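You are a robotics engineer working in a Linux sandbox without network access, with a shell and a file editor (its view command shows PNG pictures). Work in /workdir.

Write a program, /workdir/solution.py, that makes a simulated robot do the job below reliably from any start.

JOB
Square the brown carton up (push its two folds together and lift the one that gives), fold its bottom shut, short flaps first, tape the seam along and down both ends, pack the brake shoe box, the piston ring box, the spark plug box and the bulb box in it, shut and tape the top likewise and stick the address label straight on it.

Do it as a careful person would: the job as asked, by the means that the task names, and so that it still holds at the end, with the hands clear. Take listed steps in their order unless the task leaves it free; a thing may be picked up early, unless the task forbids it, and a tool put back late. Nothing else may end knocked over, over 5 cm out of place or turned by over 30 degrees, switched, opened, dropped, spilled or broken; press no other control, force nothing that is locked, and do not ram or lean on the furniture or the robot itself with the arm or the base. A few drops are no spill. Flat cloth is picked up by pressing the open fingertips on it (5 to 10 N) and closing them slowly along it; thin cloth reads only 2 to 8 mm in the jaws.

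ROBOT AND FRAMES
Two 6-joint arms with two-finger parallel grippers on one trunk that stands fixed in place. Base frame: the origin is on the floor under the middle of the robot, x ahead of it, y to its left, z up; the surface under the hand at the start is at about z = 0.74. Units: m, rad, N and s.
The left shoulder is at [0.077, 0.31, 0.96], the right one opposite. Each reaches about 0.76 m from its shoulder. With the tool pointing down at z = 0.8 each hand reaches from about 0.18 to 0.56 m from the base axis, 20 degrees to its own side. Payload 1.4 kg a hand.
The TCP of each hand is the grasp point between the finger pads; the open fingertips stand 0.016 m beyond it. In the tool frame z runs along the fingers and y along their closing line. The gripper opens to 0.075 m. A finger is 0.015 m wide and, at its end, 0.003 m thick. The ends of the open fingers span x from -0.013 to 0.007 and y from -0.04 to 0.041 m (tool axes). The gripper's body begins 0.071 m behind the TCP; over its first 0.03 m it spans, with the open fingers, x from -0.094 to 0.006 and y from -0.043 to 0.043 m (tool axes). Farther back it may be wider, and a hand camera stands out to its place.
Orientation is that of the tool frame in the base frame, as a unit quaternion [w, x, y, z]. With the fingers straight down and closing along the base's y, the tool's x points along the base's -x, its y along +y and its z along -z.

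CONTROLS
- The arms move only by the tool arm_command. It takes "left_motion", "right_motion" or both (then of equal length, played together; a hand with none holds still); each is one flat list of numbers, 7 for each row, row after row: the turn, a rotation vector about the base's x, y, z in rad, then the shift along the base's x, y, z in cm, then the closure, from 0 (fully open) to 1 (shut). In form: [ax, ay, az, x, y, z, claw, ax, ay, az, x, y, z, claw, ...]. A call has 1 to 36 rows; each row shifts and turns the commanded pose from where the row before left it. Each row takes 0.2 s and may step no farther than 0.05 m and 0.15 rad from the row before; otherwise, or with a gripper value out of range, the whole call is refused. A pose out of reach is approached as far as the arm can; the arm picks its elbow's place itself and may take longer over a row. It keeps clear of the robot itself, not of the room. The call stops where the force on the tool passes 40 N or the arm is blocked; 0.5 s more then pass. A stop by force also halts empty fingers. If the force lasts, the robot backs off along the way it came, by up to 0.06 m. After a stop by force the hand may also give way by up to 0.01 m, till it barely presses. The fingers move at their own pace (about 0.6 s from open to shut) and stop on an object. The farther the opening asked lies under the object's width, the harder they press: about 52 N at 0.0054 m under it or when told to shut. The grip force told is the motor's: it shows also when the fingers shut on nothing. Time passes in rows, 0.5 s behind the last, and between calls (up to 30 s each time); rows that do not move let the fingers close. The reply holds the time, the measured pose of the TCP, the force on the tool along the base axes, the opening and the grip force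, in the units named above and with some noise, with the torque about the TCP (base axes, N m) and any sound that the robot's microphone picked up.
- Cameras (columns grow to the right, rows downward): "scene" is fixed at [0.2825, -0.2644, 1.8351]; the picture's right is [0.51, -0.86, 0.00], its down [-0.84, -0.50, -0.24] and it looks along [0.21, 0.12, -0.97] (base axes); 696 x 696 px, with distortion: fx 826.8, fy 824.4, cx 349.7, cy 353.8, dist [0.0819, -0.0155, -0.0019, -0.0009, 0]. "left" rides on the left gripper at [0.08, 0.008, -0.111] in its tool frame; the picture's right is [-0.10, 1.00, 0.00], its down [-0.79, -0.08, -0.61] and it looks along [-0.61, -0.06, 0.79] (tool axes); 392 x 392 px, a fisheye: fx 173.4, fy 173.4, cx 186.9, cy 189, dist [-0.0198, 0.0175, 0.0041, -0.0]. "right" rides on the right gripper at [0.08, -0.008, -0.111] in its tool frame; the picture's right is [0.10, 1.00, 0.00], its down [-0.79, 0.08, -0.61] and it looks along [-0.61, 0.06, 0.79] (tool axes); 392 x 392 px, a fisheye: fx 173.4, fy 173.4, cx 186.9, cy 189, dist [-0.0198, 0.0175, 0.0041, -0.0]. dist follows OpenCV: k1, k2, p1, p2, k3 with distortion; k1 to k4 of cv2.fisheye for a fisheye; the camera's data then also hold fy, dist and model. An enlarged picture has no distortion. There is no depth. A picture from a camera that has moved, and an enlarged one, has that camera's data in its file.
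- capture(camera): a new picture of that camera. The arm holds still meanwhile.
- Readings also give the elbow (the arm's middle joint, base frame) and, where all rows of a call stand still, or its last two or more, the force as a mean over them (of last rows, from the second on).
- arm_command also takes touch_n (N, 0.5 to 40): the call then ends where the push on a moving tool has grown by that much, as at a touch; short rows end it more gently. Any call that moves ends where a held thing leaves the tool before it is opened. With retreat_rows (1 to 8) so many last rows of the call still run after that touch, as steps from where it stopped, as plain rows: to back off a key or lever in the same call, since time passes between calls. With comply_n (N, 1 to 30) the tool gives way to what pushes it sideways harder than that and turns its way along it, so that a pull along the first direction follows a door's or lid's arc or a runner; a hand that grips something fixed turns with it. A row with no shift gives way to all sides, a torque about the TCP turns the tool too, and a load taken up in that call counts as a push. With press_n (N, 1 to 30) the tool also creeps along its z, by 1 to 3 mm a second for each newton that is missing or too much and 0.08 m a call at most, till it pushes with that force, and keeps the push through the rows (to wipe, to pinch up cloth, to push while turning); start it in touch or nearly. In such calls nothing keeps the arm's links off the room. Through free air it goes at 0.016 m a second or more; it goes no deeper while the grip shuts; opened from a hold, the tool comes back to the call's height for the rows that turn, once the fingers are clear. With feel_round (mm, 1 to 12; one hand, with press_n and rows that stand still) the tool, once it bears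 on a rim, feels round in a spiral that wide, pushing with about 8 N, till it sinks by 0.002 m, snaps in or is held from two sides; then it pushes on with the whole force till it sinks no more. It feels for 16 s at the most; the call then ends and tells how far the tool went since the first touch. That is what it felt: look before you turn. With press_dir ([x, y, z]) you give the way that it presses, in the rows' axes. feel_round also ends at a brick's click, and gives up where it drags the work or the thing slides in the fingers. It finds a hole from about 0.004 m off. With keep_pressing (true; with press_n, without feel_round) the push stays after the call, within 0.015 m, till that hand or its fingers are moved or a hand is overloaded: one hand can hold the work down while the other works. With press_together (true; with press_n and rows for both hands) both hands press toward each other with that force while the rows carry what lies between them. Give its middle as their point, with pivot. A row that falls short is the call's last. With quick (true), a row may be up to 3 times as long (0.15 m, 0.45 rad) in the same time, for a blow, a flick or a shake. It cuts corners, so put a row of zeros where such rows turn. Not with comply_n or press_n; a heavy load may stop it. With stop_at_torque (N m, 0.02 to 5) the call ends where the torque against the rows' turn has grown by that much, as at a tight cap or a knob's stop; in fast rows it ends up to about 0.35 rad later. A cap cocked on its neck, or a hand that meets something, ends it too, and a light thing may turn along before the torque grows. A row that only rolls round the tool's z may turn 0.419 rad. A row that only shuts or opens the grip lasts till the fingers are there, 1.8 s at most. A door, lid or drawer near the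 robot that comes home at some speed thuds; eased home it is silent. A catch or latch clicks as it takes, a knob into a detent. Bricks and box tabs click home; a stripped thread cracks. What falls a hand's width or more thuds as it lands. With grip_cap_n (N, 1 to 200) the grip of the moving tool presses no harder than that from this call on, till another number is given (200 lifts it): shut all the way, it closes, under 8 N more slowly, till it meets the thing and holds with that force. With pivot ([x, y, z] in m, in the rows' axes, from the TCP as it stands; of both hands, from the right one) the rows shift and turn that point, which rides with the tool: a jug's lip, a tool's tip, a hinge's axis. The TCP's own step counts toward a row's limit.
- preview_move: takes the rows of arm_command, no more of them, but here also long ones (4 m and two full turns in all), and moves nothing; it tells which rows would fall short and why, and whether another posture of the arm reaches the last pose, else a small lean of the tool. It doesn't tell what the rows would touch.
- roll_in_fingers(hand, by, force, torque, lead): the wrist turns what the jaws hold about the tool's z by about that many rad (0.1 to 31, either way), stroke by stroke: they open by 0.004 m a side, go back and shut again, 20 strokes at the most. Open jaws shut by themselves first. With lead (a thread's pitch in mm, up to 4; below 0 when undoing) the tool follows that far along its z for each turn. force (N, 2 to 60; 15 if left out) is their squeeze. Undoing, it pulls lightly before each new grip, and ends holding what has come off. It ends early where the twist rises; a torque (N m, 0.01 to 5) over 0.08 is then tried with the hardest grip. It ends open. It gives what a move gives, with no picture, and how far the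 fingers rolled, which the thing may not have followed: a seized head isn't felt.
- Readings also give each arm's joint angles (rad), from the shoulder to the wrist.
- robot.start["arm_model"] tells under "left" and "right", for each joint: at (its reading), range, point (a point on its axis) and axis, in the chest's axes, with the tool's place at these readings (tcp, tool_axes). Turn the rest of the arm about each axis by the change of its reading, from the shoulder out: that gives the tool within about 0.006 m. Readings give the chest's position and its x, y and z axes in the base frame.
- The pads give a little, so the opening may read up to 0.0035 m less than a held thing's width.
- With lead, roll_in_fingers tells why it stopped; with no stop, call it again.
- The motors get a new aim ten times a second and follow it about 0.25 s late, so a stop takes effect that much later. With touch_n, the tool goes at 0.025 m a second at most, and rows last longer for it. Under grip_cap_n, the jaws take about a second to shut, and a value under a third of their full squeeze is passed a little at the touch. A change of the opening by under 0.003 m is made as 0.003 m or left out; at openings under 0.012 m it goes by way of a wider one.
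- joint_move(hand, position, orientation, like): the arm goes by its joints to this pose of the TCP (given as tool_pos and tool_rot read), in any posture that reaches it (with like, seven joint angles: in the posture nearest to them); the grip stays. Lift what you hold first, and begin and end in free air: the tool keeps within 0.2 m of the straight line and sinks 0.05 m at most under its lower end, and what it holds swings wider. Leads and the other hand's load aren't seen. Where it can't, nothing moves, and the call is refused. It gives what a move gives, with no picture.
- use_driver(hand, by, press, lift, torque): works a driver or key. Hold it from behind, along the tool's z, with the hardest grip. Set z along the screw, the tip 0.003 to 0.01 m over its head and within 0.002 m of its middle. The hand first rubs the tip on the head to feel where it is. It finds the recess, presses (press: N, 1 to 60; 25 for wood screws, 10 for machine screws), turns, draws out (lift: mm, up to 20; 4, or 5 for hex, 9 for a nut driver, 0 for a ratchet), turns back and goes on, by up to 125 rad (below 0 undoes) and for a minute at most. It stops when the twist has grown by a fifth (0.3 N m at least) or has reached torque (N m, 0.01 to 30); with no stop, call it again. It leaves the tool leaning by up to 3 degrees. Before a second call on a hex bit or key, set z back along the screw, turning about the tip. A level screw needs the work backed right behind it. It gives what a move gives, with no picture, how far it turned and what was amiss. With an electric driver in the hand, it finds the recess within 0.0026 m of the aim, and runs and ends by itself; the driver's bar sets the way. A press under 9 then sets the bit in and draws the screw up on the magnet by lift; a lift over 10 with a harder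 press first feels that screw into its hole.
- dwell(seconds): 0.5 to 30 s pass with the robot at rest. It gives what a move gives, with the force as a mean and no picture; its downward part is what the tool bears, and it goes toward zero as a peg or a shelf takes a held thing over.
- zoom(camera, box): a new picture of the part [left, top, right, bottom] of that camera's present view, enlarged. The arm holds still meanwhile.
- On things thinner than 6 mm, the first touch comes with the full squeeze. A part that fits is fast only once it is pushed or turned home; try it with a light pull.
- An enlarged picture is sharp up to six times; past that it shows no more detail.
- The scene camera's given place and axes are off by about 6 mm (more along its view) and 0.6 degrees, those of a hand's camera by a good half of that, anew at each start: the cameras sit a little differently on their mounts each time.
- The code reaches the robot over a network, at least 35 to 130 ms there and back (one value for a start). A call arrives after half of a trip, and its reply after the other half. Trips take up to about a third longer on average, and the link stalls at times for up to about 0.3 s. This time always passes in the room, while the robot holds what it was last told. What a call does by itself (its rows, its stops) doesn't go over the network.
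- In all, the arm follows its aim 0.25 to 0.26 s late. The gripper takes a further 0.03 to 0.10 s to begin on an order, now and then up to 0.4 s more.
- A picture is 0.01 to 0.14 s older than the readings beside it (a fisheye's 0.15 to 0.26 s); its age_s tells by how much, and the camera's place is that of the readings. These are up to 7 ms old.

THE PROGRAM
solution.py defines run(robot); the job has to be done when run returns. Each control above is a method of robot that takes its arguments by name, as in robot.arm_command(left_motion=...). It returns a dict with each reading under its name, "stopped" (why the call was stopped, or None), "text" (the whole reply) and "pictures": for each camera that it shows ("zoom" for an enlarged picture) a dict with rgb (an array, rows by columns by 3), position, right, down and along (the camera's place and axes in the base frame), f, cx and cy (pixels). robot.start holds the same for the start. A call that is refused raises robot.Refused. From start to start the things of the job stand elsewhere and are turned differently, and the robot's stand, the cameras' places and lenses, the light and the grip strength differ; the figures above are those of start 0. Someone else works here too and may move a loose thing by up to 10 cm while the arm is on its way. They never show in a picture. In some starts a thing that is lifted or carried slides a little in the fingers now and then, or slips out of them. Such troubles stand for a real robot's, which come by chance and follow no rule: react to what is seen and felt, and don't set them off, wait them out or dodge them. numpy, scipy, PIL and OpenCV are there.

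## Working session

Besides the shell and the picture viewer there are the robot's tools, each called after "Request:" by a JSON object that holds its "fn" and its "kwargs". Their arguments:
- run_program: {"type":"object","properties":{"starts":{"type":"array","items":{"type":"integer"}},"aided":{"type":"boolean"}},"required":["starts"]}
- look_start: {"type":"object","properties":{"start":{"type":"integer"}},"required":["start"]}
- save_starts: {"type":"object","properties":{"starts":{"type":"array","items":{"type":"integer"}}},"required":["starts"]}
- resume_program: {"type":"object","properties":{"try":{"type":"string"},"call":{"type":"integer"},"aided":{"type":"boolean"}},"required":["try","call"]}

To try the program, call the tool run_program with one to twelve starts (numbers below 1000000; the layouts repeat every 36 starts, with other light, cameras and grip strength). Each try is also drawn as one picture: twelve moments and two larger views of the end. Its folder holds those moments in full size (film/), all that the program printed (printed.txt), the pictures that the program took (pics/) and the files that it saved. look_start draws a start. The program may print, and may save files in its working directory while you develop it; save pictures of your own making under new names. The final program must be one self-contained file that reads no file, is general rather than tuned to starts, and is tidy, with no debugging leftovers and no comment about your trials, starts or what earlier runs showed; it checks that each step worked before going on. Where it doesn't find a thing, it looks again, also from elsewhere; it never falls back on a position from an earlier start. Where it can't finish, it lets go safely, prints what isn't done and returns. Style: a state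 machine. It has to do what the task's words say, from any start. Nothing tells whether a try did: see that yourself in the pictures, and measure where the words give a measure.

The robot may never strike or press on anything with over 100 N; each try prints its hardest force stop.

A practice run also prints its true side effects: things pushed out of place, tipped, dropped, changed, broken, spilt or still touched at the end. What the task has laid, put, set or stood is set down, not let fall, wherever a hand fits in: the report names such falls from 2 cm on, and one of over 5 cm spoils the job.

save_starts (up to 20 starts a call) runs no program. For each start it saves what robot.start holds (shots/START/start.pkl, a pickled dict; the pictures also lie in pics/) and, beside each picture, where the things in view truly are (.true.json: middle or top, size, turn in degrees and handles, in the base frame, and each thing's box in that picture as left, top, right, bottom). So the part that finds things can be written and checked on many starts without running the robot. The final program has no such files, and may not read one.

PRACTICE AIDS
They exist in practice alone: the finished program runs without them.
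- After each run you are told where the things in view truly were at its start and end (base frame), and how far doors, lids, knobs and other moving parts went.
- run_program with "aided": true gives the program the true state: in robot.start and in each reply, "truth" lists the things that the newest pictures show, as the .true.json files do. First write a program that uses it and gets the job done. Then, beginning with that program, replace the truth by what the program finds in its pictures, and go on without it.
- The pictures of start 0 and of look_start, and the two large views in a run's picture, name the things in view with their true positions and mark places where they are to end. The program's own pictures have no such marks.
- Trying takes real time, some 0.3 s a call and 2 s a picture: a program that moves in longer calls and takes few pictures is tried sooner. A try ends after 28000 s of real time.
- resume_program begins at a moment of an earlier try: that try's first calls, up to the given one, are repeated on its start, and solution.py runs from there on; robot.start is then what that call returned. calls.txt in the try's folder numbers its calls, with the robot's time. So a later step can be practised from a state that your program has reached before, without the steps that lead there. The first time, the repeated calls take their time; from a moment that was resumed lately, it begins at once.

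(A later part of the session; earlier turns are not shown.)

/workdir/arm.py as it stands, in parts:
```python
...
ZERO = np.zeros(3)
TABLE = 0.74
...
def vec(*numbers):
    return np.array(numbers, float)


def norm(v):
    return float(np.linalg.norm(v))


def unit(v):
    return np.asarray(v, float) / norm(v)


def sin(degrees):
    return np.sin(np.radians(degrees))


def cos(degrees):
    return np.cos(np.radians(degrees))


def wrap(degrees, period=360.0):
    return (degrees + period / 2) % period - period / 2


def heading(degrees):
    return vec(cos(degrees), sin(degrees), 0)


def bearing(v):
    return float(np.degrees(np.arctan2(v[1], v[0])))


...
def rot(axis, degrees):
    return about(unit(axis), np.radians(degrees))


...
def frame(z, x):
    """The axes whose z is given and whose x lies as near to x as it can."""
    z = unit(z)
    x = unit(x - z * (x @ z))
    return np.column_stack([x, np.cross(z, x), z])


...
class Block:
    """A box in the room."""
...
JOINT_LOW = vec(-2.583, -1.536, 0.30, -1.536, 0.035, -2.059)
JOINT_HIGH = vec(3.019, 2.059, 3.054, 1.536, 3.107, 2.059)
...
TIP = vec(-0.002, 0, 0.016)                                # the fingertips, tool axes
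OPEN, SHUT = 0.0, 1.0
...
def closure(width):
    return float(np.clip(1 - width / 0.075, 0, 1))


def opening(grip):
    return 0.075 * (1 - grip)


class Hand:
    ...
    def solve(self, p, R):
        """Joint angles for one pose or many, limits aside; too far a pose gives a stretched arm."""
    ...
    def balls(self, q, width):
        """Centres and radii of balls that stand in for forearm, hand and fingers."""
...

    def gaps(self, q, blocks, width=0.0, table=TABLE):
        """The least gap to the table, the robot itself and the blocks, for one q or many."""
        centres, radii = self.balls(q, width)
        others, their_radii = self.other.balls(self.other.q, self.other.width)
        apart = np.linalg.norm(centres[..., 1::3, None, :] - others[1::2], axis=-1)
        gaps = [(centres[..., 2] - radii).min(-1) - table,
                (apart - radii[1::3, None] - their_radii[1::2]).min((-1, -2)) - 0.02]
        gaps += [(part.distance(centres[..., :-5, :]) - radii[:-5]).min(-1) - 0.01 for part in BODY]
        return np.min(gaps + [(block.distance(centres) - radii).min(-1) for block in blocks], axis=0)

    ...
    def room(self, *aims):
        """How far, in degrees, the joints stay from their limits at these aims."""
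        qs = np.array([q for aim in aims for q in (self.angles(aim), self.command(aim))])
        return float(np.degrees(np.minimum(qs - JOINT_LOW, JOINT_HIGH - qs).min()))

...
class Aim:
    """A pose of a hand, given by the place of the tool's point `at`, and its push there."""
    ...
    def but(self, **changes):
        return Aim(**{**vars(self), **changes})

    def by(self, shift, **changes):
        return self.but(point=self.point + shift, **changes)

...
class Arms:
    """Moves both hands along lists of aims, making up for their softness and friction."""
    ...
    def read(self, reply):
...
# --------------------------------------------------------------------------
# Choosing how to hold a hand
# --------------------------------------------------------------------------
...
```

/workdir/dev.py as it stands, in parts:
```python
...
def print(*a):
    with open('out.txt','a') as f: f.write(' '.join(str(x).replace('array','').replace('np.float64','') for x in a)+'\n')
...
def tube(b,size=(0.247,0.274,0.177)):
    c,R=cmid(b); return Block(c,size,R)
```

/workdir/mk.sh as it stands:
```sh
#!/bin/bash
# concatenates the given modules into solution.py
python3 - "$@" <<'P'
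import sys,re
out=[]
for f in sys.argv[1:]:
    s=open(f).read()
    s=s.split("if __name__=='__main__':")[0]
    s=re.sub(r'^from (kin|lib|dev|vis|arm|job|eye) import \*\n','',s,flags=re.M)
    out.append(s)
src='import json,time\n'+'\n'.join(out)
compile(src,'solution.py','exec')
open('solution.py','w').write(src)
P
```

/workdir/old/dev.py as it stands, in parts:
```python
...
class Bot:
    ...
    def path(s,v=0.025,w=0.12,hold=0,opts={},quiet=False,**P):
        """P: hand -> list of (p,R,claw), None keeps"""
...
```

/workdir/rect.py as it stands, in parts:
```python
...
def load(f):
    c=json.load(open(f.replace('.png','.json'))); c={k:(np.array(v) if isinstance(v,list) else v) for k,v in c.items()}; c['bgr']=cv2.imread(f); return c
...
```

```bash
cd /workdir; cat > plan.py <<'E'
from arm import *

# --------------------------------------------------------------------------
# The things
# --------------------------------------------------------------------------
LONG, SHORT, WALL = 0.24, 0.17, 0.1014      # the carton between its creases
CARD, FLAP = 0.0035, 0.086
OUTSIDE = vec(SHORT + 2 * CARD, LONG + 2 * CARD, WALL + 2 * CARD)
UPRIGHT, UPSIDE_DOWN = TABLE + CARD + WALL, TABLE + FLAP + WALL     # heights of the upper creases
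SIDES = ('left', 'right', 'near', 'far')
SHUT_FLAPS = dict.fromkeys(SIDES, 90.0)
ITEMS = {'piston ring box': vec(0.058, 0.056, 0.020), 'brake shoe box': vec(0.115, 0.055, 0.036),
         'bulb box': vec(0.075, 0.040, 0.038), 'spark plug box': vec(0.085, 0.026, 0.024)}
LABEL, FEEDER = vec(0.114, 0.076, 0.0), vec(0.118, 0.12, 0.075)
GUN = vec(0.307, 0.125, 0.058)              # lying on its side, x from the handle to the roller
HANDLE, ROLLER = vec(-0.056, -0.0175, -0.002), vec(0.142, -0.052, 0.0)


class Tube:
    """The carton lying on a long wall, flat or opened; f runs through it, away from the robot."""

    def __init__(self, xy, yaw, angle):
        self.c, self.yaw, self.angle = vec(xy[0], xy[1], TABLE), yaw, angle
        self.f, self.a, _ = rot(Z, yaw).T

    def stop(self):
        """The fold that stays on the table."""
        return self.c + (LONG / 2 + 0.001) * self.a

    def fold(self, angle, length=SHORT + 0.004):
        """The fold that rises."""
        return self.c - LONG / 2 * self.a + length * (sin(angle) * Z - cos(angle) * self.a)

    def blocks(self):
        corners = [self.stop(), self.fold(0, 0), self.fold(self.angle), self.fold(self.angle) + LONG * self.a]
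        return [Block((p + q) / 2 + CARD * Z, (WALL + 2 * FLAP, CARD, norm(q - p)), frame(q - p, self.f))
                for p, q in zip(corners, corners[1:] + corners[:1])]


class Box:
    """The carton standing; f is its forward axis, a runs along the seam to the left."""

    def __init__(self, xy, yaw, rim, angle=None):
        self.c, self.yaw, self.rim = vec(xy[0], xy[1], rim), yaw, rim
        self.R = rot(Z, yaw)
        self.f, self.a, _ = self.R.T
        self.angle = dict(angle or dict.fromkeys(SIDES, 0.0))     # of the upper flaps, inward

    def moved(self, xy, yaw):
        return Box(xy, yaw, self.rim, self.angle)

    def out(self, side):
        return {'left': self.a, 'right': -self.a, 'near': -self.f, 'far': self.f}[side]

    def crease(self, side):
        if side in ('near', 'far'):
            return self.c + SHORT / 2 * self.out(side)
        return self.c + LONG / 2 * self.out(side) - 0.004 * Z

    def axes(self, side, angle):
        """The way a flap runs from its crease, and its outward normal."""
        out = self.out(side)
        return cos(angle) * Z - sin(angle) * out, cos(angle) * out + sin(angle) * Z

    def on(self, side, angle, reach, off=0.0):
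        along, normal = self.axes(side, angle)
        return self.crease(side) + reach * along + (CARD + off) * normal

    def blocks(self):
        blocks = []
        for side, angle in self.angle.items():
            out, crease = self.out(side), self.crease(side)
            across, width = np.cross(Z, out), LONG if side in ('near', 'far') else SHORT
            along, normal = self.axes(side, angle)
            height = crease[2] - TABLE
            blocks += [Block(crease + CARD / 2 * out - height / 2 * Z, (CARD, width, height),
                             np.column_stack([out, across, Z])),
                       Block(self.on(side, angle, FLAP / 2, -CARD / 2), (CARD, width, FLAP),
                             np.column_stack([normal, across, along]))]
        return blocks


def lying(xy, yaw, size, under=TABLE):
    return Block(vec(xy[0], xy[1], under + size[2] / 2), size, rot(Z, yaw))


# --------------------------------------------------------------------------
# How the hands go about each step
# --------------------------------------------------------------------------
def slanted(toward, forward, x):
    """Fingers down, leaning by (direction, degrees) two ways."""
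    return frame(-Z + sum(np.tan(np.radians(lean)) * way for way, lean in (toward, forward)), x)


def from_side(side, lean, flip=1):
    """Fingers down, leaning in from a side; the camera is on that side unless flipped."""
    return frame(-cos(lean) * Z - sin(lean) * side, flip * (cos(lean) * side - sin(lean) * Z))


def squeeze(tube, angle, force, leans, stance):
    """Both fingertips press the folds toward each other."""
    along, left_forward, right_forward = stance
    stop, fold = tube.stop() + along * tube.f, tube.fold(angle) + along * tube.f
    return (Aim(stop + 0.003 * tube.a, slanted((-tube.a, leans[0]), (tube.f, left_forward), -tube.f), SHUT,
                push=-0.95 * force * tube.a - 9 * Z),
            Aim(fold, slanted((tube.a, leans[1]), (tube.f, right_forward), -tube.f), SHUT,
                push=force * unit(stop - fold) - 4 * Z * (angle < 1)))


def roll_up(tube, box, far_end, slant, along):
    """The left hand holds the near upper flap of a lying carton and rolls it over its far edge."""
    half = OUTSIDE[0] / 2
    edge, crease = vec(far_end, 0, -half), vec(-WALL / 2, 0, half - CARD / 2)
    held = vec(0.016 - FLAP, along, 0)
    grip = frame(heading(-slant), -heading(-slant - 90))
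    first, last = tube.c + far_end * tube.f, box.c * (1, 1, 0) + TABLE * Z - half * box.f
    aims, late = [], far_end < FLAP
    for pitch, share, lift, lead in ((0, 0, 0, 0), (10, 0.1, 4, 8), (22, 0.5, 8, 10), (34, 0.9, 6, 12), (45, 1, 0, 12),
                                     (57, 1, -4, 10), (70, 1, -4, 2), (80, 1, -2, -4), (90, 1, 0, -8)):
        share = min(1, pitch / 70) if late else share
        R = rot(Z, tube.yaw + share * (box.yaw - tube.yaw)) @ rot(Y, pitch)
        flap = R @ rot(Y, lead)
        point = first + share * (last - first) + lift / 1000 * Z + R @ (crease - edge) + flap @ held
        aims.append(Aim(point, flap @ rot(Y, 12 * (pitch == 0)) @ grip, SHUT, at=ZERO))
    return aims


def spring(side, angle):
    """The moment with which a crease resists."""
    return (0.15 + 0.25 * np.radians(angle)) * (1.4 if side in ('near', 'far') else 1)


def push_flap(box, side, angle, R, width, reach=0.064, share=1.0, at=TIP):
    return Aim(box.on(side, angle, reach, 0.003), R, closure(width), at=at,
               push=-share * spring(side, angle) / reach * box.axes(side, angle)[1])


def fold_short(box, side, angle):
    """The left hand's open fingertips keep the carton from turning; the right hand's are shut."""
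    lean = np.interp(angle, [0, 50, 70, 90, 125], [52, 45, 40, 33, 25])
    share = np.interp(angle, [50, 110], [1, 0.6])
    if side == 'left':
        return push_flap(box, side, angle, from_side(box.a, lean), 0.06, share=share)
    return push_flap(box, side, angle, slanted((box.a, lean), (box.f, 22), -box.a), 0.0, share=share)


def pinch_near(box, angle):
    """The left hand holds the near flap by its left end."""
    along = box.axes('near', angle)[0]
    return Aim(box.on('near', angle, 0.05, -CARD / 2) + 0.1 * box.a,
               frame(-cos(63) * along - sin(63) * box.a, -along), SHUT, at=ZERO)


def bar(box):
    """The slope of the right hand's fingers lies across both short flaps."""
    return Aim(box.c + 0.012 * box.a + 0.035 * box.f - 0.003 * Z, rot(Z, -5) @ from_side(-box.a, 44, -1), SHUT,
               at=vec(-0.045, 0, -0.018))


def shove_near(box, angle):
    return push_flap(box, 'near', angle, from_side(-box.f, 35), 0.05, 0.06, 0.6).by(-0.015 * box.a)


def hook_far(box, angle):
    """The left hand's outer finger draws the far flap down."""
    width = np.interp(angle, [0, 30], [0.075, 0.045])
    z = unit(-Z - np.tan(np.radians(40)) * box.a + np.tan(np.radians(np.interp(angle, [0, 70], [15, 0]))) * box.f)
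    y = unit(box.f - z * (z @ box.f))
    sign = np.sign(np.cross(y, z) @ box.a)
    R = np.column_stack([sign * np.cross(y, z), sign * y, z])
    return push_flap(box, 'far', angle, R, width, 0.063, 0.9, vec(-0.002, sign * width / 2, 0.016)).by(
        0.065 * box.a - 0.002 * box.axes('far', angle)[1])


def hold_seam(box):
    """The left hand has a fingertip on each long flap."""
    return Aim(box.c + 0.072 * box.a + (CARD + 0.002) * Z, from_side(box.a, 37), closure(0.045), push=-15 * Z)


def gun_grip(lean, aside, flip):
    """The tool's axes in the gun's."""
    return rot(X, aside) @ frame(sin(lean) * X - cos(lean) * Z, flip * X)


CARRY_GRIP, TAPE_GRIP = gun_grip(10, 0, -1), gun_grip(18, -5, 1)
GUN_REST = lying(vec(0.37, -0.53, 0) - rot(Z, 42) @ HANDLE, 42, GUN)
GUN_BALLS = ((vec(0.037, 0.008, 0), 0.058), (ROLLER, 0.025), (vec(0.1, -0.03, 0), 0.03), (vec(-0.13, -0.018, 0), 0.016))


def on_handle(gun, grip):
    return Aim(gun.centre + gun.R @ HANDLE, gun.R @ grip, closure(0.06), at=ZERO)


def roller(box, along, height, lean, push=ZERO):
    """The gun's roller is at a place on the line of the seam, the height counted from the lid."""
    x, y = -cos(48 - lean) * box.a - sin(48 - lean) * Z, cos(48 - lean) * Z - sin(48 - lean) * box.a
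    return Aim(box.c + along * box.a + (CARD + height) * Z, np.column_stack([x, y, np.cross(x, y)]) @ TAPE_GRIP,
               SHUT, push, TAPE_GRIP.T @ (ROLLER - HANDLE))


def straddle(hand, boxes, corner, force):
    """The open fingers straddle an upright edge of the carton in each of its poses."""
    choices = []
    for flip in (1, -1):
        for lean in (0, 8, 16, 24):
            aims = []
            for box in boxes:
                out, edge = unit(box.R @ corner), box.R @ (corner * OUTSIDE / 2)
                point = box.c + edge - 0.022 * out + (CARD - 0.024) * Z
                slope, across = np.tan(np.radians(lean)) * unit((point - hand.base) * (1, 1, 0)), np.cross(Z, out)
                aims.append(Aim(point, frame(slope - 0.5 * across * (slope @ across) - Z, flip * out), closure(0.06),
                                push=-force * unit(edge)))
            choices.append((min(ease(hand, aims + [aim.by(0.045 * Z) for aim in aims]), 1) - lean / 80, aims))
    return max(choices, key=lambda choice: choice[0])


def turning(arms, box, xy, turn, force):
    """The aims by which both hands carry two opposite corners through a turn, and their ease."""
    boxes = [box.moved(box.c[:2] + k * (xy - box.c[:2]), box.yaw + k * turn) for k in np.linspace(0, 1, 5)]
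    corner = min((vec(x, y, 0) for x in (1, -1) for y in (1, -1)),
                 key=lambda c: abs(wrap(bearing(box.R @ (c * OUTSIDE)) + turn / 2 - 118)))
    (left_ease, left), (right_ease, right) = (straddle(hand, boxes, hand.side * corner, force) for hand in arms.hands)
    return left, right, min(left_ease, right_ease)


def tipping(hand, box, forward=0.065):
    """A hand has a pad on an end wall and its other finger on the near wall while the carton tips forward."""
    out, inset, rise, height = hand.side * box.a, 0.04, 0.025, 0.127
    first = box.c * (1, 1, 0) + (inset - OUTSIDE[0] / 2) * box.f
    last = box.c * (1, 1, 0) + forward * box.f
    aims = []
    for share in np.linspace(0, 1, 7):
        tipped = rot(box.a, 90 * share)
        lever = tipped @ ((inset - OUTSIDE[0]) * box.f + height * Z)
        y = tipped @ unit(np.sqrt(0.075 ** 2 - inset ** 2 - rise ** 2) * out + inset * box.f - rise * Z)
        pitch = 50 + 36 * share
        z = cos(pitch) * box.f - sin(pitch) * Z
        z = unit(z - out * (z @ y) / (out @ y))
        point = first + share * (last - first) + (TABLE + lever[2] + 0.004 * sin(180 * share)) * Z
        aims.append(Aim(point + OUTSIDE[1] / 2 * out - 0.0375 * y, frame(z, hand.side * np.cross(y, z)), OPEN))
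    return aims
E
python3 - <<'E'
s=open('arm.py').read()
i=s.index('# Choosing how to hold a hand')
i=s.rfind('# ----',0,i)
s=s[:i].rstrip()+'''


def scores(hand, p, R, blocks=(), width=0.0, floor=-1.0):
    """For each pose: 1 where the joints and the hand have all the room they need, below 0 where they have none."""
    q = hand.solve(p, R)
    joints = np.degrees(np.minimum(q - JOINT_LOW, JOINT_HIGH - q).min(-1)) / 20
    free = hand.gaps(q, blocks, width, floor, alone=True) / 0.015
    return np.minimum(np.minimum(joints, free), 1) + 0.05 * np.minimum(joints, 2)


def ease(hand, aims, blocks=()):
    """The worst score among the aims."""
    p, R = np.array([aim.point - aim.R @ aim.at for aim in aims]), np.array([aim.R for aim in aims])
    return float(scores(hand, p, R, blocks, max(opening(aim.grip) for aim in aims)).min())
'''
s=s.replace('''    def gaps(self, q, blocks, width=0.0, table=TABLE):
        """The least gap to the table, the robot itself and the blocks, for one q or many."""
        centres, radii = self.balls(q, width)
        others, their_radii = self.other.balls(self.other.q, self.other.width)
        apart = np.linalg.norm(centres[..., 1::3, None, :] - others[1::2], axis=-1)
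        gaps = [(centres[..., 2] - radii).min(-1) - table,
                (apart - radii[1::3, None] - their_radii[1::2]).min((-1, -2)) - 0.02]
''','''    def gaps(self, q, blocks, width=0.0, floor=TABLE, alone=False):
        """The least gap to the floor, the robot itself and the blocks, for one q or many."""
        centres, radii = self.balls(q, width)
        gaps = [(centres[..., 2] - radii).min(-1) - floor]
        if not alone:
            others, their_radii = self.other.balls(self.other.q, self.other.width)
            apart = np.linalg.norm(centres[..., 1::3, None, :] - others[1::2], axis=-1)
            gaps.append((apart - radii[1::3, None] - their_radii[1::2]).min((-1, -2)) - 0.02)
''')
open('arm.py','w').write(s)
E
sed -i 's/from (kin|lib|dev|vis|arm|job|eye)/from (kin|lib|dev|vis|arm|job|eye|plan)/' mk.sh
cat > tmp/t.py <<'E'
import sys; sys.path.insert(0,'/workdir')
from plan import *
import pickle
class Rb: start=pickle.load(open('shots/0/start.pkl','rb'))
A=Arms(Rb); L,R=A.hands
xs=np.arange(0.34,0.50,0.02); ys=np.arange(-0.03,-0.2,-0.04)
def table(name,*fs):
    print(name)
    for y in ys: print('  %4d '%(y*1000),' | '.join(' '.join('%3d'%min(20,20*f(x,y)) for x in xs) for f in fs))
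for rim in (UPSIDE_DOWN,UPRIGHT):
    B=lambda x,y,yaw=20: Box((x,y),yaw,rim)
    print('rim',rim,xs)
    sh=lambda h,k: lambda x,y: ease(h,[fold_short(B(x,y),k,a) for a in (0,30,70,90,120)]+[fold_short(B(x,y),k,0).by(0.03*h.side*B(x,y).a+0.04*Z)])
    table('short L | R | pinch | bar',sh(L,'left'),sh(R,'right'),lambda x,y:ease(L,[pinch_near(B(x,y),a) for a in (0,35,72)]),lambda x,y:ease(R,[bar(B(x,y)),bar(B(x,y)).by(0.1*Z)]))
    table('shove | hook | seam | tape',lambda x,y:ease(R,[shove_near(B(x,y),72).by(0.04*Z),shove_near(B(x,y),90)]),lambda x,y:ease(L,[hook_far(B(x,y),0).by(0.04*B(x,y).f+0.05*Z)]+[hook_far(B(x,y),a) for a in (0,45,75)]),lambda x,y:ease(L,[hold_seam(B(x,y))]),
      lambda x,y:ease(R,[roller(B(x,y),*a) for a in ((-0.168,-0.051,-60),(-0.133,0.004,-60),(-0.133,0.034,-50),(-0.1,0.016,-40),(0.017,0.016,-40),(0.017,0.064,-40))]))
    table('turn 20+82 | 102+82 | tipL | tipR',lambda x,y:turning(A,B(x,y),vec(x,y),82,3)[2],lambda x,y:turning(A,B(x,y,102),vec(x,y),82,3)[2],*[(lambda h:lambda x,y:ease(h,tipping(h,B(x,y,4))))(h) for h in (L,R)])
table('stand from tube x,y to (.40,-.13): slant 30/40 | flip to (.41,-.07)',*[(lambda s,al:lambda x,y:ease(L,roll_up(Tube((x+0.04,y-0.06),0,90),Box((0.4,-0.13),20,1),0.137,s,al)))(s,al) for s,al in ((30,0.03),(40,0.03))],lambda x,y:ease(L,roll_up(Tube((x+0.065,y),4,90),Box((0.41,-0.07),20,1),0.054,30,0)))
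E
python3 tmp/t.py
```

```text
rim 0.9274 [0.34 0.36 0.38 0.4  0.42 0.44 0.46 0.48]
short L | R | pinch | bar
   -30   20  20  20  20  20  20  20  20 |  -4  -4  -4  -4  -4  -8 -15 -25 |  13  12  11  11  10   9   9   8 |   7   9  11  13  10   1  -8  -8
   -70   20  20  20  20  20  20  20  20 | -17 -16 -15 -15 -14 -19 -32 -31 |  20  19  17  16  15  14  13  12 |  15  17  16  12   7   1 -13 -13
  -110   20  20  20  20  20  20  20  20 | -28 -26 -25 -24 -24 -31 -38 -36 |  20  20  20  20  20  19  18  17 |  17  15  12   8   4  -1 -11 -18
  -150   20  20  20  20  20  20  20  18 | -37 -35 -34 -33 -35 -45 -43 -41 |  20  20  20  20  20  20  20  20 |  11   9   6   3   0  -5 -14 -22
  -190   20  20  20  20  20  19  -3  -3 | -45 -43 -41 -41 -51 -49 -47 -45 |  20  20  20  20  20  20  20  20 |   5   3   0  -2  -6 -11 -20 -27
shove | hook | seam | tape
   -30   20  20  20  20  20  20  20  20 |  20  20  20  20  20  20  20  20 |  20  20  20  20  20  20  20  20 |  20  20  20  20  20  20  20  20
   -70   20  20  20  20  20  20  20  20 |  20  20  20  20  20  20  20  20 |  20  20  20  20  20  20  20  20 |  20  20  20  20  20  20  20  20
  -110   20  20  20  20  20  20  20  20 |  20  20  20  20  20  20  19  -3 |  20  20  20  20  20  20  20  20 |  20  20  20  20  20  20  20  20
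  -150   20  20  20  20  20  20  20  20 |  20  20  20  20  20  13  -3  -3 |  20  20  20  20  20  20  20  20 |  20  20  20  20  20  20  20  20
  -190   20  20  20  20  20  20  20  20 |  20  20  20  19  -3  -3  -3  -3 |  20  20  20  20  20  20  20  20 |  20  20  20  20  20  20  20  20
turn 20+82 | 102+82 | tipL | tipR
   -30    3   2   1  -1  -2  -4  -5  -9 |  10   8   6   4   3   0  -9  -9 |  -2  -2   9  20  20  20  20  14 |   0  14  20  20  20  14  -3  -3
   -70    0  -1  -3  -4  -5  -7  -8  -9 |   4   3   1   0  -4  -9  -9  -9 |  -2  -1   9  20  20  20  20  -3 |   0  14  20  20  18  11  -3  -3
  -110   -1  -1  -1  -2  -2  -2  -9  -9 |  -1  -2  -3  -9  -9  -9  -9  -9 |  -1  -1  10  20  20  20  17  -3 |   0  14  20  19  14   6  -5  -4
  -150    8   7   6   5   3  -9  -9  -9 |  -4  -9  -9  -9  -9  -9  -9  -9 |  -1  -1  10  20  20  20  -3  -3 |   0  15  18  14   9   0  -8  -7
  -190   12   9   4  -3  -9  -9  -9  -9 |  -9  -9  -9  -8  -8  -7  -7  -7 |  -1   0  10  20  20  -3  -3  -3 |   0  15  12   8   2 -11 -10 -10
rim 0.8449 [0.34 0.36 0.38 0.4  0.42 0.44 0.46 0.48]
short L | R | pinch | bar
   -30   20  20  20  20  20  20  20  20 |  -4  -4  -4  -4  -4  -4  -4  -4 |  -8  12  11  11  10   9   9   8 |   7   9  11  13  14  16  17   8
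   -70   20  20  20  20  20  20  20  20 | -17 -16 -15 -15 -14 -14 -13 -13 |  -7  18  17  16  15  14  13  12 |  15  17  18  20  20  20  17   9
  -110   20  20  20  20  20  20  20  20 | -28 -26 -25 -24 -23 -22 -22 -21 |  -7  18  20  20  20  19  18  17 |  20  20  20  20  20  19  14   7
  -150   20  20  20  20  20  20  20  20 | -37 -35 -34 -33 -31 -30 -29 -33 |  -7  19  20  20  20  20  20  20 |  20  20  20  20  18  14   9   3
  -190   20  20  20  20  20  20  20  15 | -45 -43 -41 -40 -39 -37 -38 -37 |  -6  19  20  20  20  20  20  20 |  20  20  19  16  13   9   4  -1
shove | hook | seam | tape
   -30   20  20  20  20  20  20  20  20 |  20  20  20  20  20  20  20  20 |  20  20  20  20  20  20  20  20 |  20  20  20  20  20  20  20  20
   -70   20  20  20  20  20  20  20  20 |  20  20  20  20  20  20  20  20 |  20  20  20  20  20  20  20  20 |  20  20  20  20  20  20  20  20
  -110   20  20  20  20  20  20  20  20 |  20  20  20  20  20  20  20  20 |  20  20  20  20  20  20  20  20 |  20  20  20  20  20  20  20  20
  -150   20  20  20  20  20  20  20  20 |  20  20  20  20  20  20  20  20 |  20  20  20  20  20  20  20  20 |  20  20  20  20  20  20  20  20
  -190   20  20  20  20  20  20  20  20 |  20  20  20  20  20  20  20  -3 |  20  20  20  20  20  20  20  20 |  20  20  20  20  20  20  20  20
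turn 20+82 | 102+82 | tipL | tipR
   -30    4   3   2   0  -1  -2  -4  -5 |  10   8   7   5   4   3   2   0 |  -2  -2   9  20  20  20  20  14 |   0  14  20  20  20  14  -3  -3
   -70    0  -1  -2  -3  -4  -5  -6  -7 |   4   3   1   0   0  -1  -2  -5 |  -2  -1   9  20  20  20  20  -3 |   0  14  20  20  18  11  -3  -3
  -110   -1  -1  -1  -2  -2  -2  -2  -2 |  -1  -2  -3  -4  -5  -6  -6  -7 |  -1  -1  10  20  20  20  17  -3 |   0  14  20  19  14   6  -5  -4
  -150    8   7   6   5   5   4   4   3 |  -8  -6  -7  -8  -8  -9  -9  -9 |  -1  -1  10  20  20  20  -3  -3 |   0  15  18  14   9   0  -8  -7
  -190   16  15  14  13  12  11  -5  -5 |   3   2  -5  -5  -5  -5  -5  -5 |  -1   0  10  20  20  -3  -3  -3 |   0  15  12   8   2 -11 -10 -10
stand from tube x,y to (.40,-.13): slant 30/40 | flip to (.41,-.07)
   -30  -24   1   1   1   1   1   1   1 | -10   2  15  17  17  18  19  20 |   3  20  20  20  20  20  20  20
   -70  -24   1   1   1   1   1   1   1 |  -7   6  19  20  20  20  20  20 |   3  20  20  20  20  20  20  20
  -110  -17   1   1   1   1   1   1   1 |  -6  19  20  20  20  20  20  20 |   5  20  20  20  20  20  20  20
  -150    1   1   1   1   1   1   1   1 |   2  20  20  20  20  20  20  20 |  20  20  20  20  20  20  20  20
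  -190   -8   1   1   1   1   1   1   1 |  -4  17  20  20  20  20  20  20 |  20  20  20  20  20  20  20  20
```

```bash
cd /workdir; python3 - <<'E'
s=open('plan.py').read()
s=s.replace("slanted((box.a, lean), (box.f, 22), -box.a), 0.0","slanted((box.a, lean), (box.f, 22), -box.a - box.f), 0.0")
open('plan.py','w').write(s)
E
cat > tmp/t.py <<'E'
import sys; sys.path.insert(0,'/workdir')
from plan import *
import pickle
class Rb: start=pickle.load(open('shots/0/start.pkl','rb'))
A=Arms(Rb); L,R=A.hands
ths=np.arange(45,200,10); print('            ',' '.join('%3d'%t for t in ths))
def one(hand,box,corner,flip,lean):
    out, edge = unit(box.R @ corner), box.R @ (corner * OUTSIDE / 2)
    point = box.c + edge - 0.022 * out + (CARD - 0.024) * Z
    slope, across = np.tan(np.radians(lean)) * unit((point - hand.base) * (1, 1, 0)), np.cross(Z, out)
    a=Aim(point, frame(slope - 0.5 * across * (slope @ across) - Z, flip * out), closure(0.06))
    return ease(hand,[a,a.by(0.04*Z)])
for xy in ((0.38,-0.13),(0.38,-0.06),(0.42,-0.1),(0.46,-0.06)):
  for h,fl in ((L,1),(R,1),(R,-1)):
    print(xy,h.name[0],'%2d'%fl,' '.join('%3d'%min(20,20*max(one(h,Box(xy,t-54.4,UPSIDE_DOWN),h.side*vec(1,1,0),fl,ln) for ln in (0,8,16,24,32))) for t in ths))
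xs=np.arange(0.36,0.50,0.02); ys=np.arange(-0.03,-0.2,-0.04)
def table(name,*fs):
    print(name)
    for y in ys: print('  %4d '%(y*1000),' | '.join(' '.join('%3d'%min(20,20*f(x,y)) for x in xs) for f in fs))
def sh(yaw,rim,fw):
    def f(x,y):
        B=Box((x,y),yaw,rim); m=lambda a: fold_short(B,'right',a).but(R=slanted((B.a,np.interp(a,[0,50,70,90,125],[52,45,40,33,25])),(B.f,fw),-B.a-B.f))
        return ease(R,[m(a) for a in (0,30,70,90,120)]+[m(0).by(-0.03*B.a+0.04*Z)])
    return f
table('short R fw 22/32/42, top 22',sh(20,UPSIDE_DOWN,22),sh(20,UPSIDE_DOWN,32),sh(20,UPSIDE_DOWN,42),sh(20,UPRIGHT,22))
def br(yaw,sw,lam):
    def f(x,y):
        B=Box((x,y),yaw,UPSIDE_DOWN); a=bar(B).but(R=rot(Z,sw)@from_side(-B.a,lam,-1)); return ease(R,[a,a.by(0.05*Z)])
    return f
table('bar',br(20,-5,44),br(14,-5,44),br(20,-12,44),br(8,-5,44))
def pn(yaw):
    return lambda x,y:ease(L,[pinch_near(Box((x,y),yaw,UPSIDE_DOWN),a) for a in (0,35,72)])
def hk(yaw):
    def f(x,y):
        B=Box((x,y),yaw,UPSIDE_DOWN); return ease(L,[hook_far(B,0).by(0.04*B.f+0.05*Z)]+[hook_far(B,a) for a in (0,45,75)])
    return f
table('pinch 14, 8, hook 14, 8',pn(14),pn(8),hk(14),hk(8))
E
python3 tmp/t.py
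```

```text
              45  55  65  75  85  95 105 115 125 135 145 155 165 175 185 195
(0.38, -0.13) l  1  20  20  20  20  20  20  20  20  20  20  20  20  20  20  20  20
(0.38, -0.13) r  1  20  20  20  20  20  20  20  20  20  13   5  -3 -12 -21 -30 -40
(0.38, -0.13) r -1 -34 -14   0  11  20  20  20  20  20  20  20  20  20  20  20  20
(0.38, -0.06) l  1  15  20  20  20  20  20  20  20  20  20  20  20  20  20  20  20
(0.38, -0.06) r  1  20  20  20  20  20  20  20  20  20  20  13   4  -4 -13 -22 -32
(0.38, -0.06) r -1 -59 -37 -18  -3   8  18  20  20  20  20  20  20  20  20  20  20
(0.42, -0.1) l  1  15  20  20  20  20  20  20  20  20  20  20  20  20  20  20  20
(0.42, -0.1) r  1  20  20  20  20  20  20  20  20  20  15   6  -2 -11 -20 -29 -39
(0.42, -0.1) r -1 -42 -23  -7   4  15  20  20  20  20  20  20  20  20  20  20  20
(0.46, -0.06) l  1   9  19  20  20  20  20  20  20  20  20  20  20  20  20  20  20
(0.46, -0.06) r  1  20  20  20  20  20  20  20  20  20  17   8   0  -9 -18 -28 -37
(0.46, -0.06) r -1 -49 -31 -15  -2   9  18  20  20  20  20  19  12  -3  -3  -3  -3
short R fw 22/32/42, top 22
   -30   -1  -5  -9 -17 -24 -23 -22 -21 |  13  12   9   6   2  -6 -12 -11 |  20  20  20  20  20  20  20  14 |  17  15  12   8   3  -5 -14 -13
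   -70  -11 -14 -20 -32 -30 -29 -28 -26 |   3   1   0  -4 -10 -20 -19 -17 |  20  20  19  18  16  13   9   0 |   8   6   3   0  -6 -20 -19 -18
  -110  -20 -25 -34 -37 -36 -34 -33 -31 |  -7  -9 -12 -16 -28 -27 -25 -23 |   8   8   7   6   4   0  -5 -12 |   0  -2  -6 -10 -19 -26 -25 -24
  -150  -30 -37 -44 -42 -40 -39 -37 -36 | -18 -20 -24 -36 -34 -32 -30 -29 |  -3  -3  -4  -6  -9 -15 -21 -19 |  -9 -11 -15 -22 -32 -31 -29 -28
  -190  -43 -49 -48 -46 -44 -43 -41 -40 | -28 -32 -43 -41 -39 -37 -35 -34 | -15 -15 -17 -20 -30 -30 -27 -25 | -17 -21 -27 -37 -36 -35 -33 -32
bar
   -30    9  11  13  14  16   9  -3  -3 |   1   3   5   6   8   9  10  -3 |   0   1   3   4   5   7   8  -3 |  -5  -4  -2  -1   0   1   2   3
   -70   17  18  20  20  15   8  -3  -7 |   8  10  11  13  14  15  12  -3 |   6   8   9  11  12  13  14   5 |   1   2   3   5   6   7   8   9
  -110   20  20  20  16  11   6  -3 -12 |  17  18  19  20  20  16   9   0 |  14  16  17  18  19  18  13   4 |   9  10  11  12  13  14  15  13
  -150   20  18  15  11   7   1  -6 -17 |  20  20  20  19  15  11   5  -4 |  20  20  20  20  18  14   8   0 |  18  18  19  20  20  20  15   9
  -190   14  12   9   6   2  -3 -11 -21 |  20  18  16  13  10   5   0 -10 |  20  20  18  15  12   8   3  -4 |  20  20  20  20  18  14  10   3
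pinch 14, 8, hook 14, 8
   -30    7   7   6   6   6   6   6   6 |   6   6   7   5  -2 -10 -20 -38 |  20  20  20  20  20  20  17  -3 |  20  20  20  20  20  16  -3  -3
   -70   12  11  10   9   8   8   7   7 |   7   6   6   6   6   6   6  -1 |  20  20  20  20  20  20  -3  -3 |  20  20  20  20  20  -3  -3  -3
  -110   17  16  14  13  12  11  11  10 |  10   9   8   8   7   7   6   6 |  20  20  20  20  20  -3  -3  -3 |  20  20  20  20  -3  -3  -3  -3
  -150   20  20  19  18  17  15  14  14 |  15  13  12  11  10   9   9   8 |  20  20  20  15  -3  -3  -3  -3 |  20  20  14  -3  -3  -3  -3  -3
  -190   20  20  20  20  20  19  18  17 |  19  18  16  15  14  13  12  11 |  20  20  -3  -3  -3  -3  -3  -3 |  20  -3  -3  -3  -3  -3  -3  -3
```

```bash
cd /workdir; cat > tmp/t.py <<'E'
import sys; sys.path.insert(0,'/workdir')
from plan import *
import pickle,itertools
class Rb: start=pickle.load(open('shots/0/start.pkl','rb'))
A=Arms(Rb); L,R=A.hands
P=list(itertools.product(range(10,61,5),range(0,41,5),range(-10,71,10)))
def Rof(B,lean,fw,roll): return rot(B.a,-fw)@from_side(-B.a,lean)@rot(Z,roll)
for xy,yaw in (((0.40,-0.11),12),((0.40,-0.11),18),((0.46,-0.07),14),((0.40,-0.14),10)):
    print(xy,yaw)
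    for al in (0,30,60,90,120):
        B=Box(xy,yaw,UPSIDE_DOWN); B.angle.update(right=al,left=al); pt=B.on('right',al,0.064,0.012)
        Rs=np.array([Rof(B,*p) for p in P]); sc=scores(R,pt-Rs@TIP,Rs,B.blocks()[2:])
        q=R.solve(pt-Rs@TIP,Rs); room=np.degrees(np.minimum(q-JOINT_LOW,JOINT_HIGH-q).min(-1)); gap=R.gaps(q,B.blocks(),0,alone=True)
        m=np.minimum(room/20,gap/0.008); o=np.argsort(-m)[:3]
        print('  ',al,[(P[i],int(room[i]),int(gap[i]*1000)) for i in o])
E
python3 tmp/t.py
```

```text
(0.4, -0.11) 12
   0 [((50, 40, 40), 25, 9), ((45, 40, 30), 25, 9), ((45, 35, 30), 26, 9)]
   30 [((50, 35, 60), 28, 11), ((50, 40, 70), 28, 11), ((50, 35, 70), 28, 11)]
   60 [((40, 25, 70), 33, 12), ((50, 30, 60), 32, 12), ((45, 30, 70), 37, 12)]
   90 [((20, 15, 40), 33, 12), ((15, 15, 40), 33, 12), ((25, 15, 30), 34, 12)]
   120 [((10, 15, 20), 41, 12), ((10, 10, 10), 35, 12), ((10, 10, 20), 34, 12)]
(0.4, -0.11) 18
   0 [((45, 40, 40), 22, 9), ((40, 40, 30), 22, 9), ((40, 35, 30), 23, 9)]
   30 [((45, 40, 70), 30, 10), ((45, 40, 60), 31, 10), ((40, 35, 70), 29, 10)]
   60 [((40, 30, 70), 33, 12), ((45, 35, 70), 34, 12), ((40, 35, 70), 39, 12)]
   90 [((25, 20, 40), 36, 12), ((10, 30, 70), 51, 12), ((20, 20, 40), 37, 12)]
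   120 [((10, 15, 20), 40, 12), ((10, 10, 10), 33, 12), ((10, 10, 20), 33, 12)]
(0.46, -0.07) 14
   0 [((50, 35, 30), 25, 9), ((50, 40, 30), 28, 9), ((45, 35, 20), 25, 9)]
   30 [((50, 35, 70), 30, 11), ((50, 35, 60), 31, 11), ((50, 40, 70), 30, 11)]
   60 [((50, 30, 60), 33, 12), ((45, 30, 70), 37, 12), ((40, 30, 70), 39, 12)]
   90 [((25, 20, 40), 36, 12), ((10, 30, 70), 49, 12), ((20, 20, 40), 36, 12)]
   120 [((10, 15, 20), 35, 12), ((15, 15, 20), 36, 12), ((10, 15, 10), 36, 11)]
(0.4, -0.14) 10
   0 [((45, 40, 40), 27, 9), ((40, 35, 30), 27, 9), ((40, 40, 30), 26, 9)]
   30 [((50, 40, 70), 27, 11), ((50, 40, 60), 27, 11), ((45, 35, 70), 29, 11)]
   60 [((45, 30, 70), 33, 12), ((40, 30, 70), 37, 12), ((45, 35, 70), 35, 12)]
   90 [((20, 15, 40), 33, 12), ((15, 15, 40), 33, 12), ((25, 15, 30), 33, 12)]
   120 [((10, 15, 20), 41, 12), ((10, 10, 10), 35, 12), ((10, 10, 20), 34, 12)]
```

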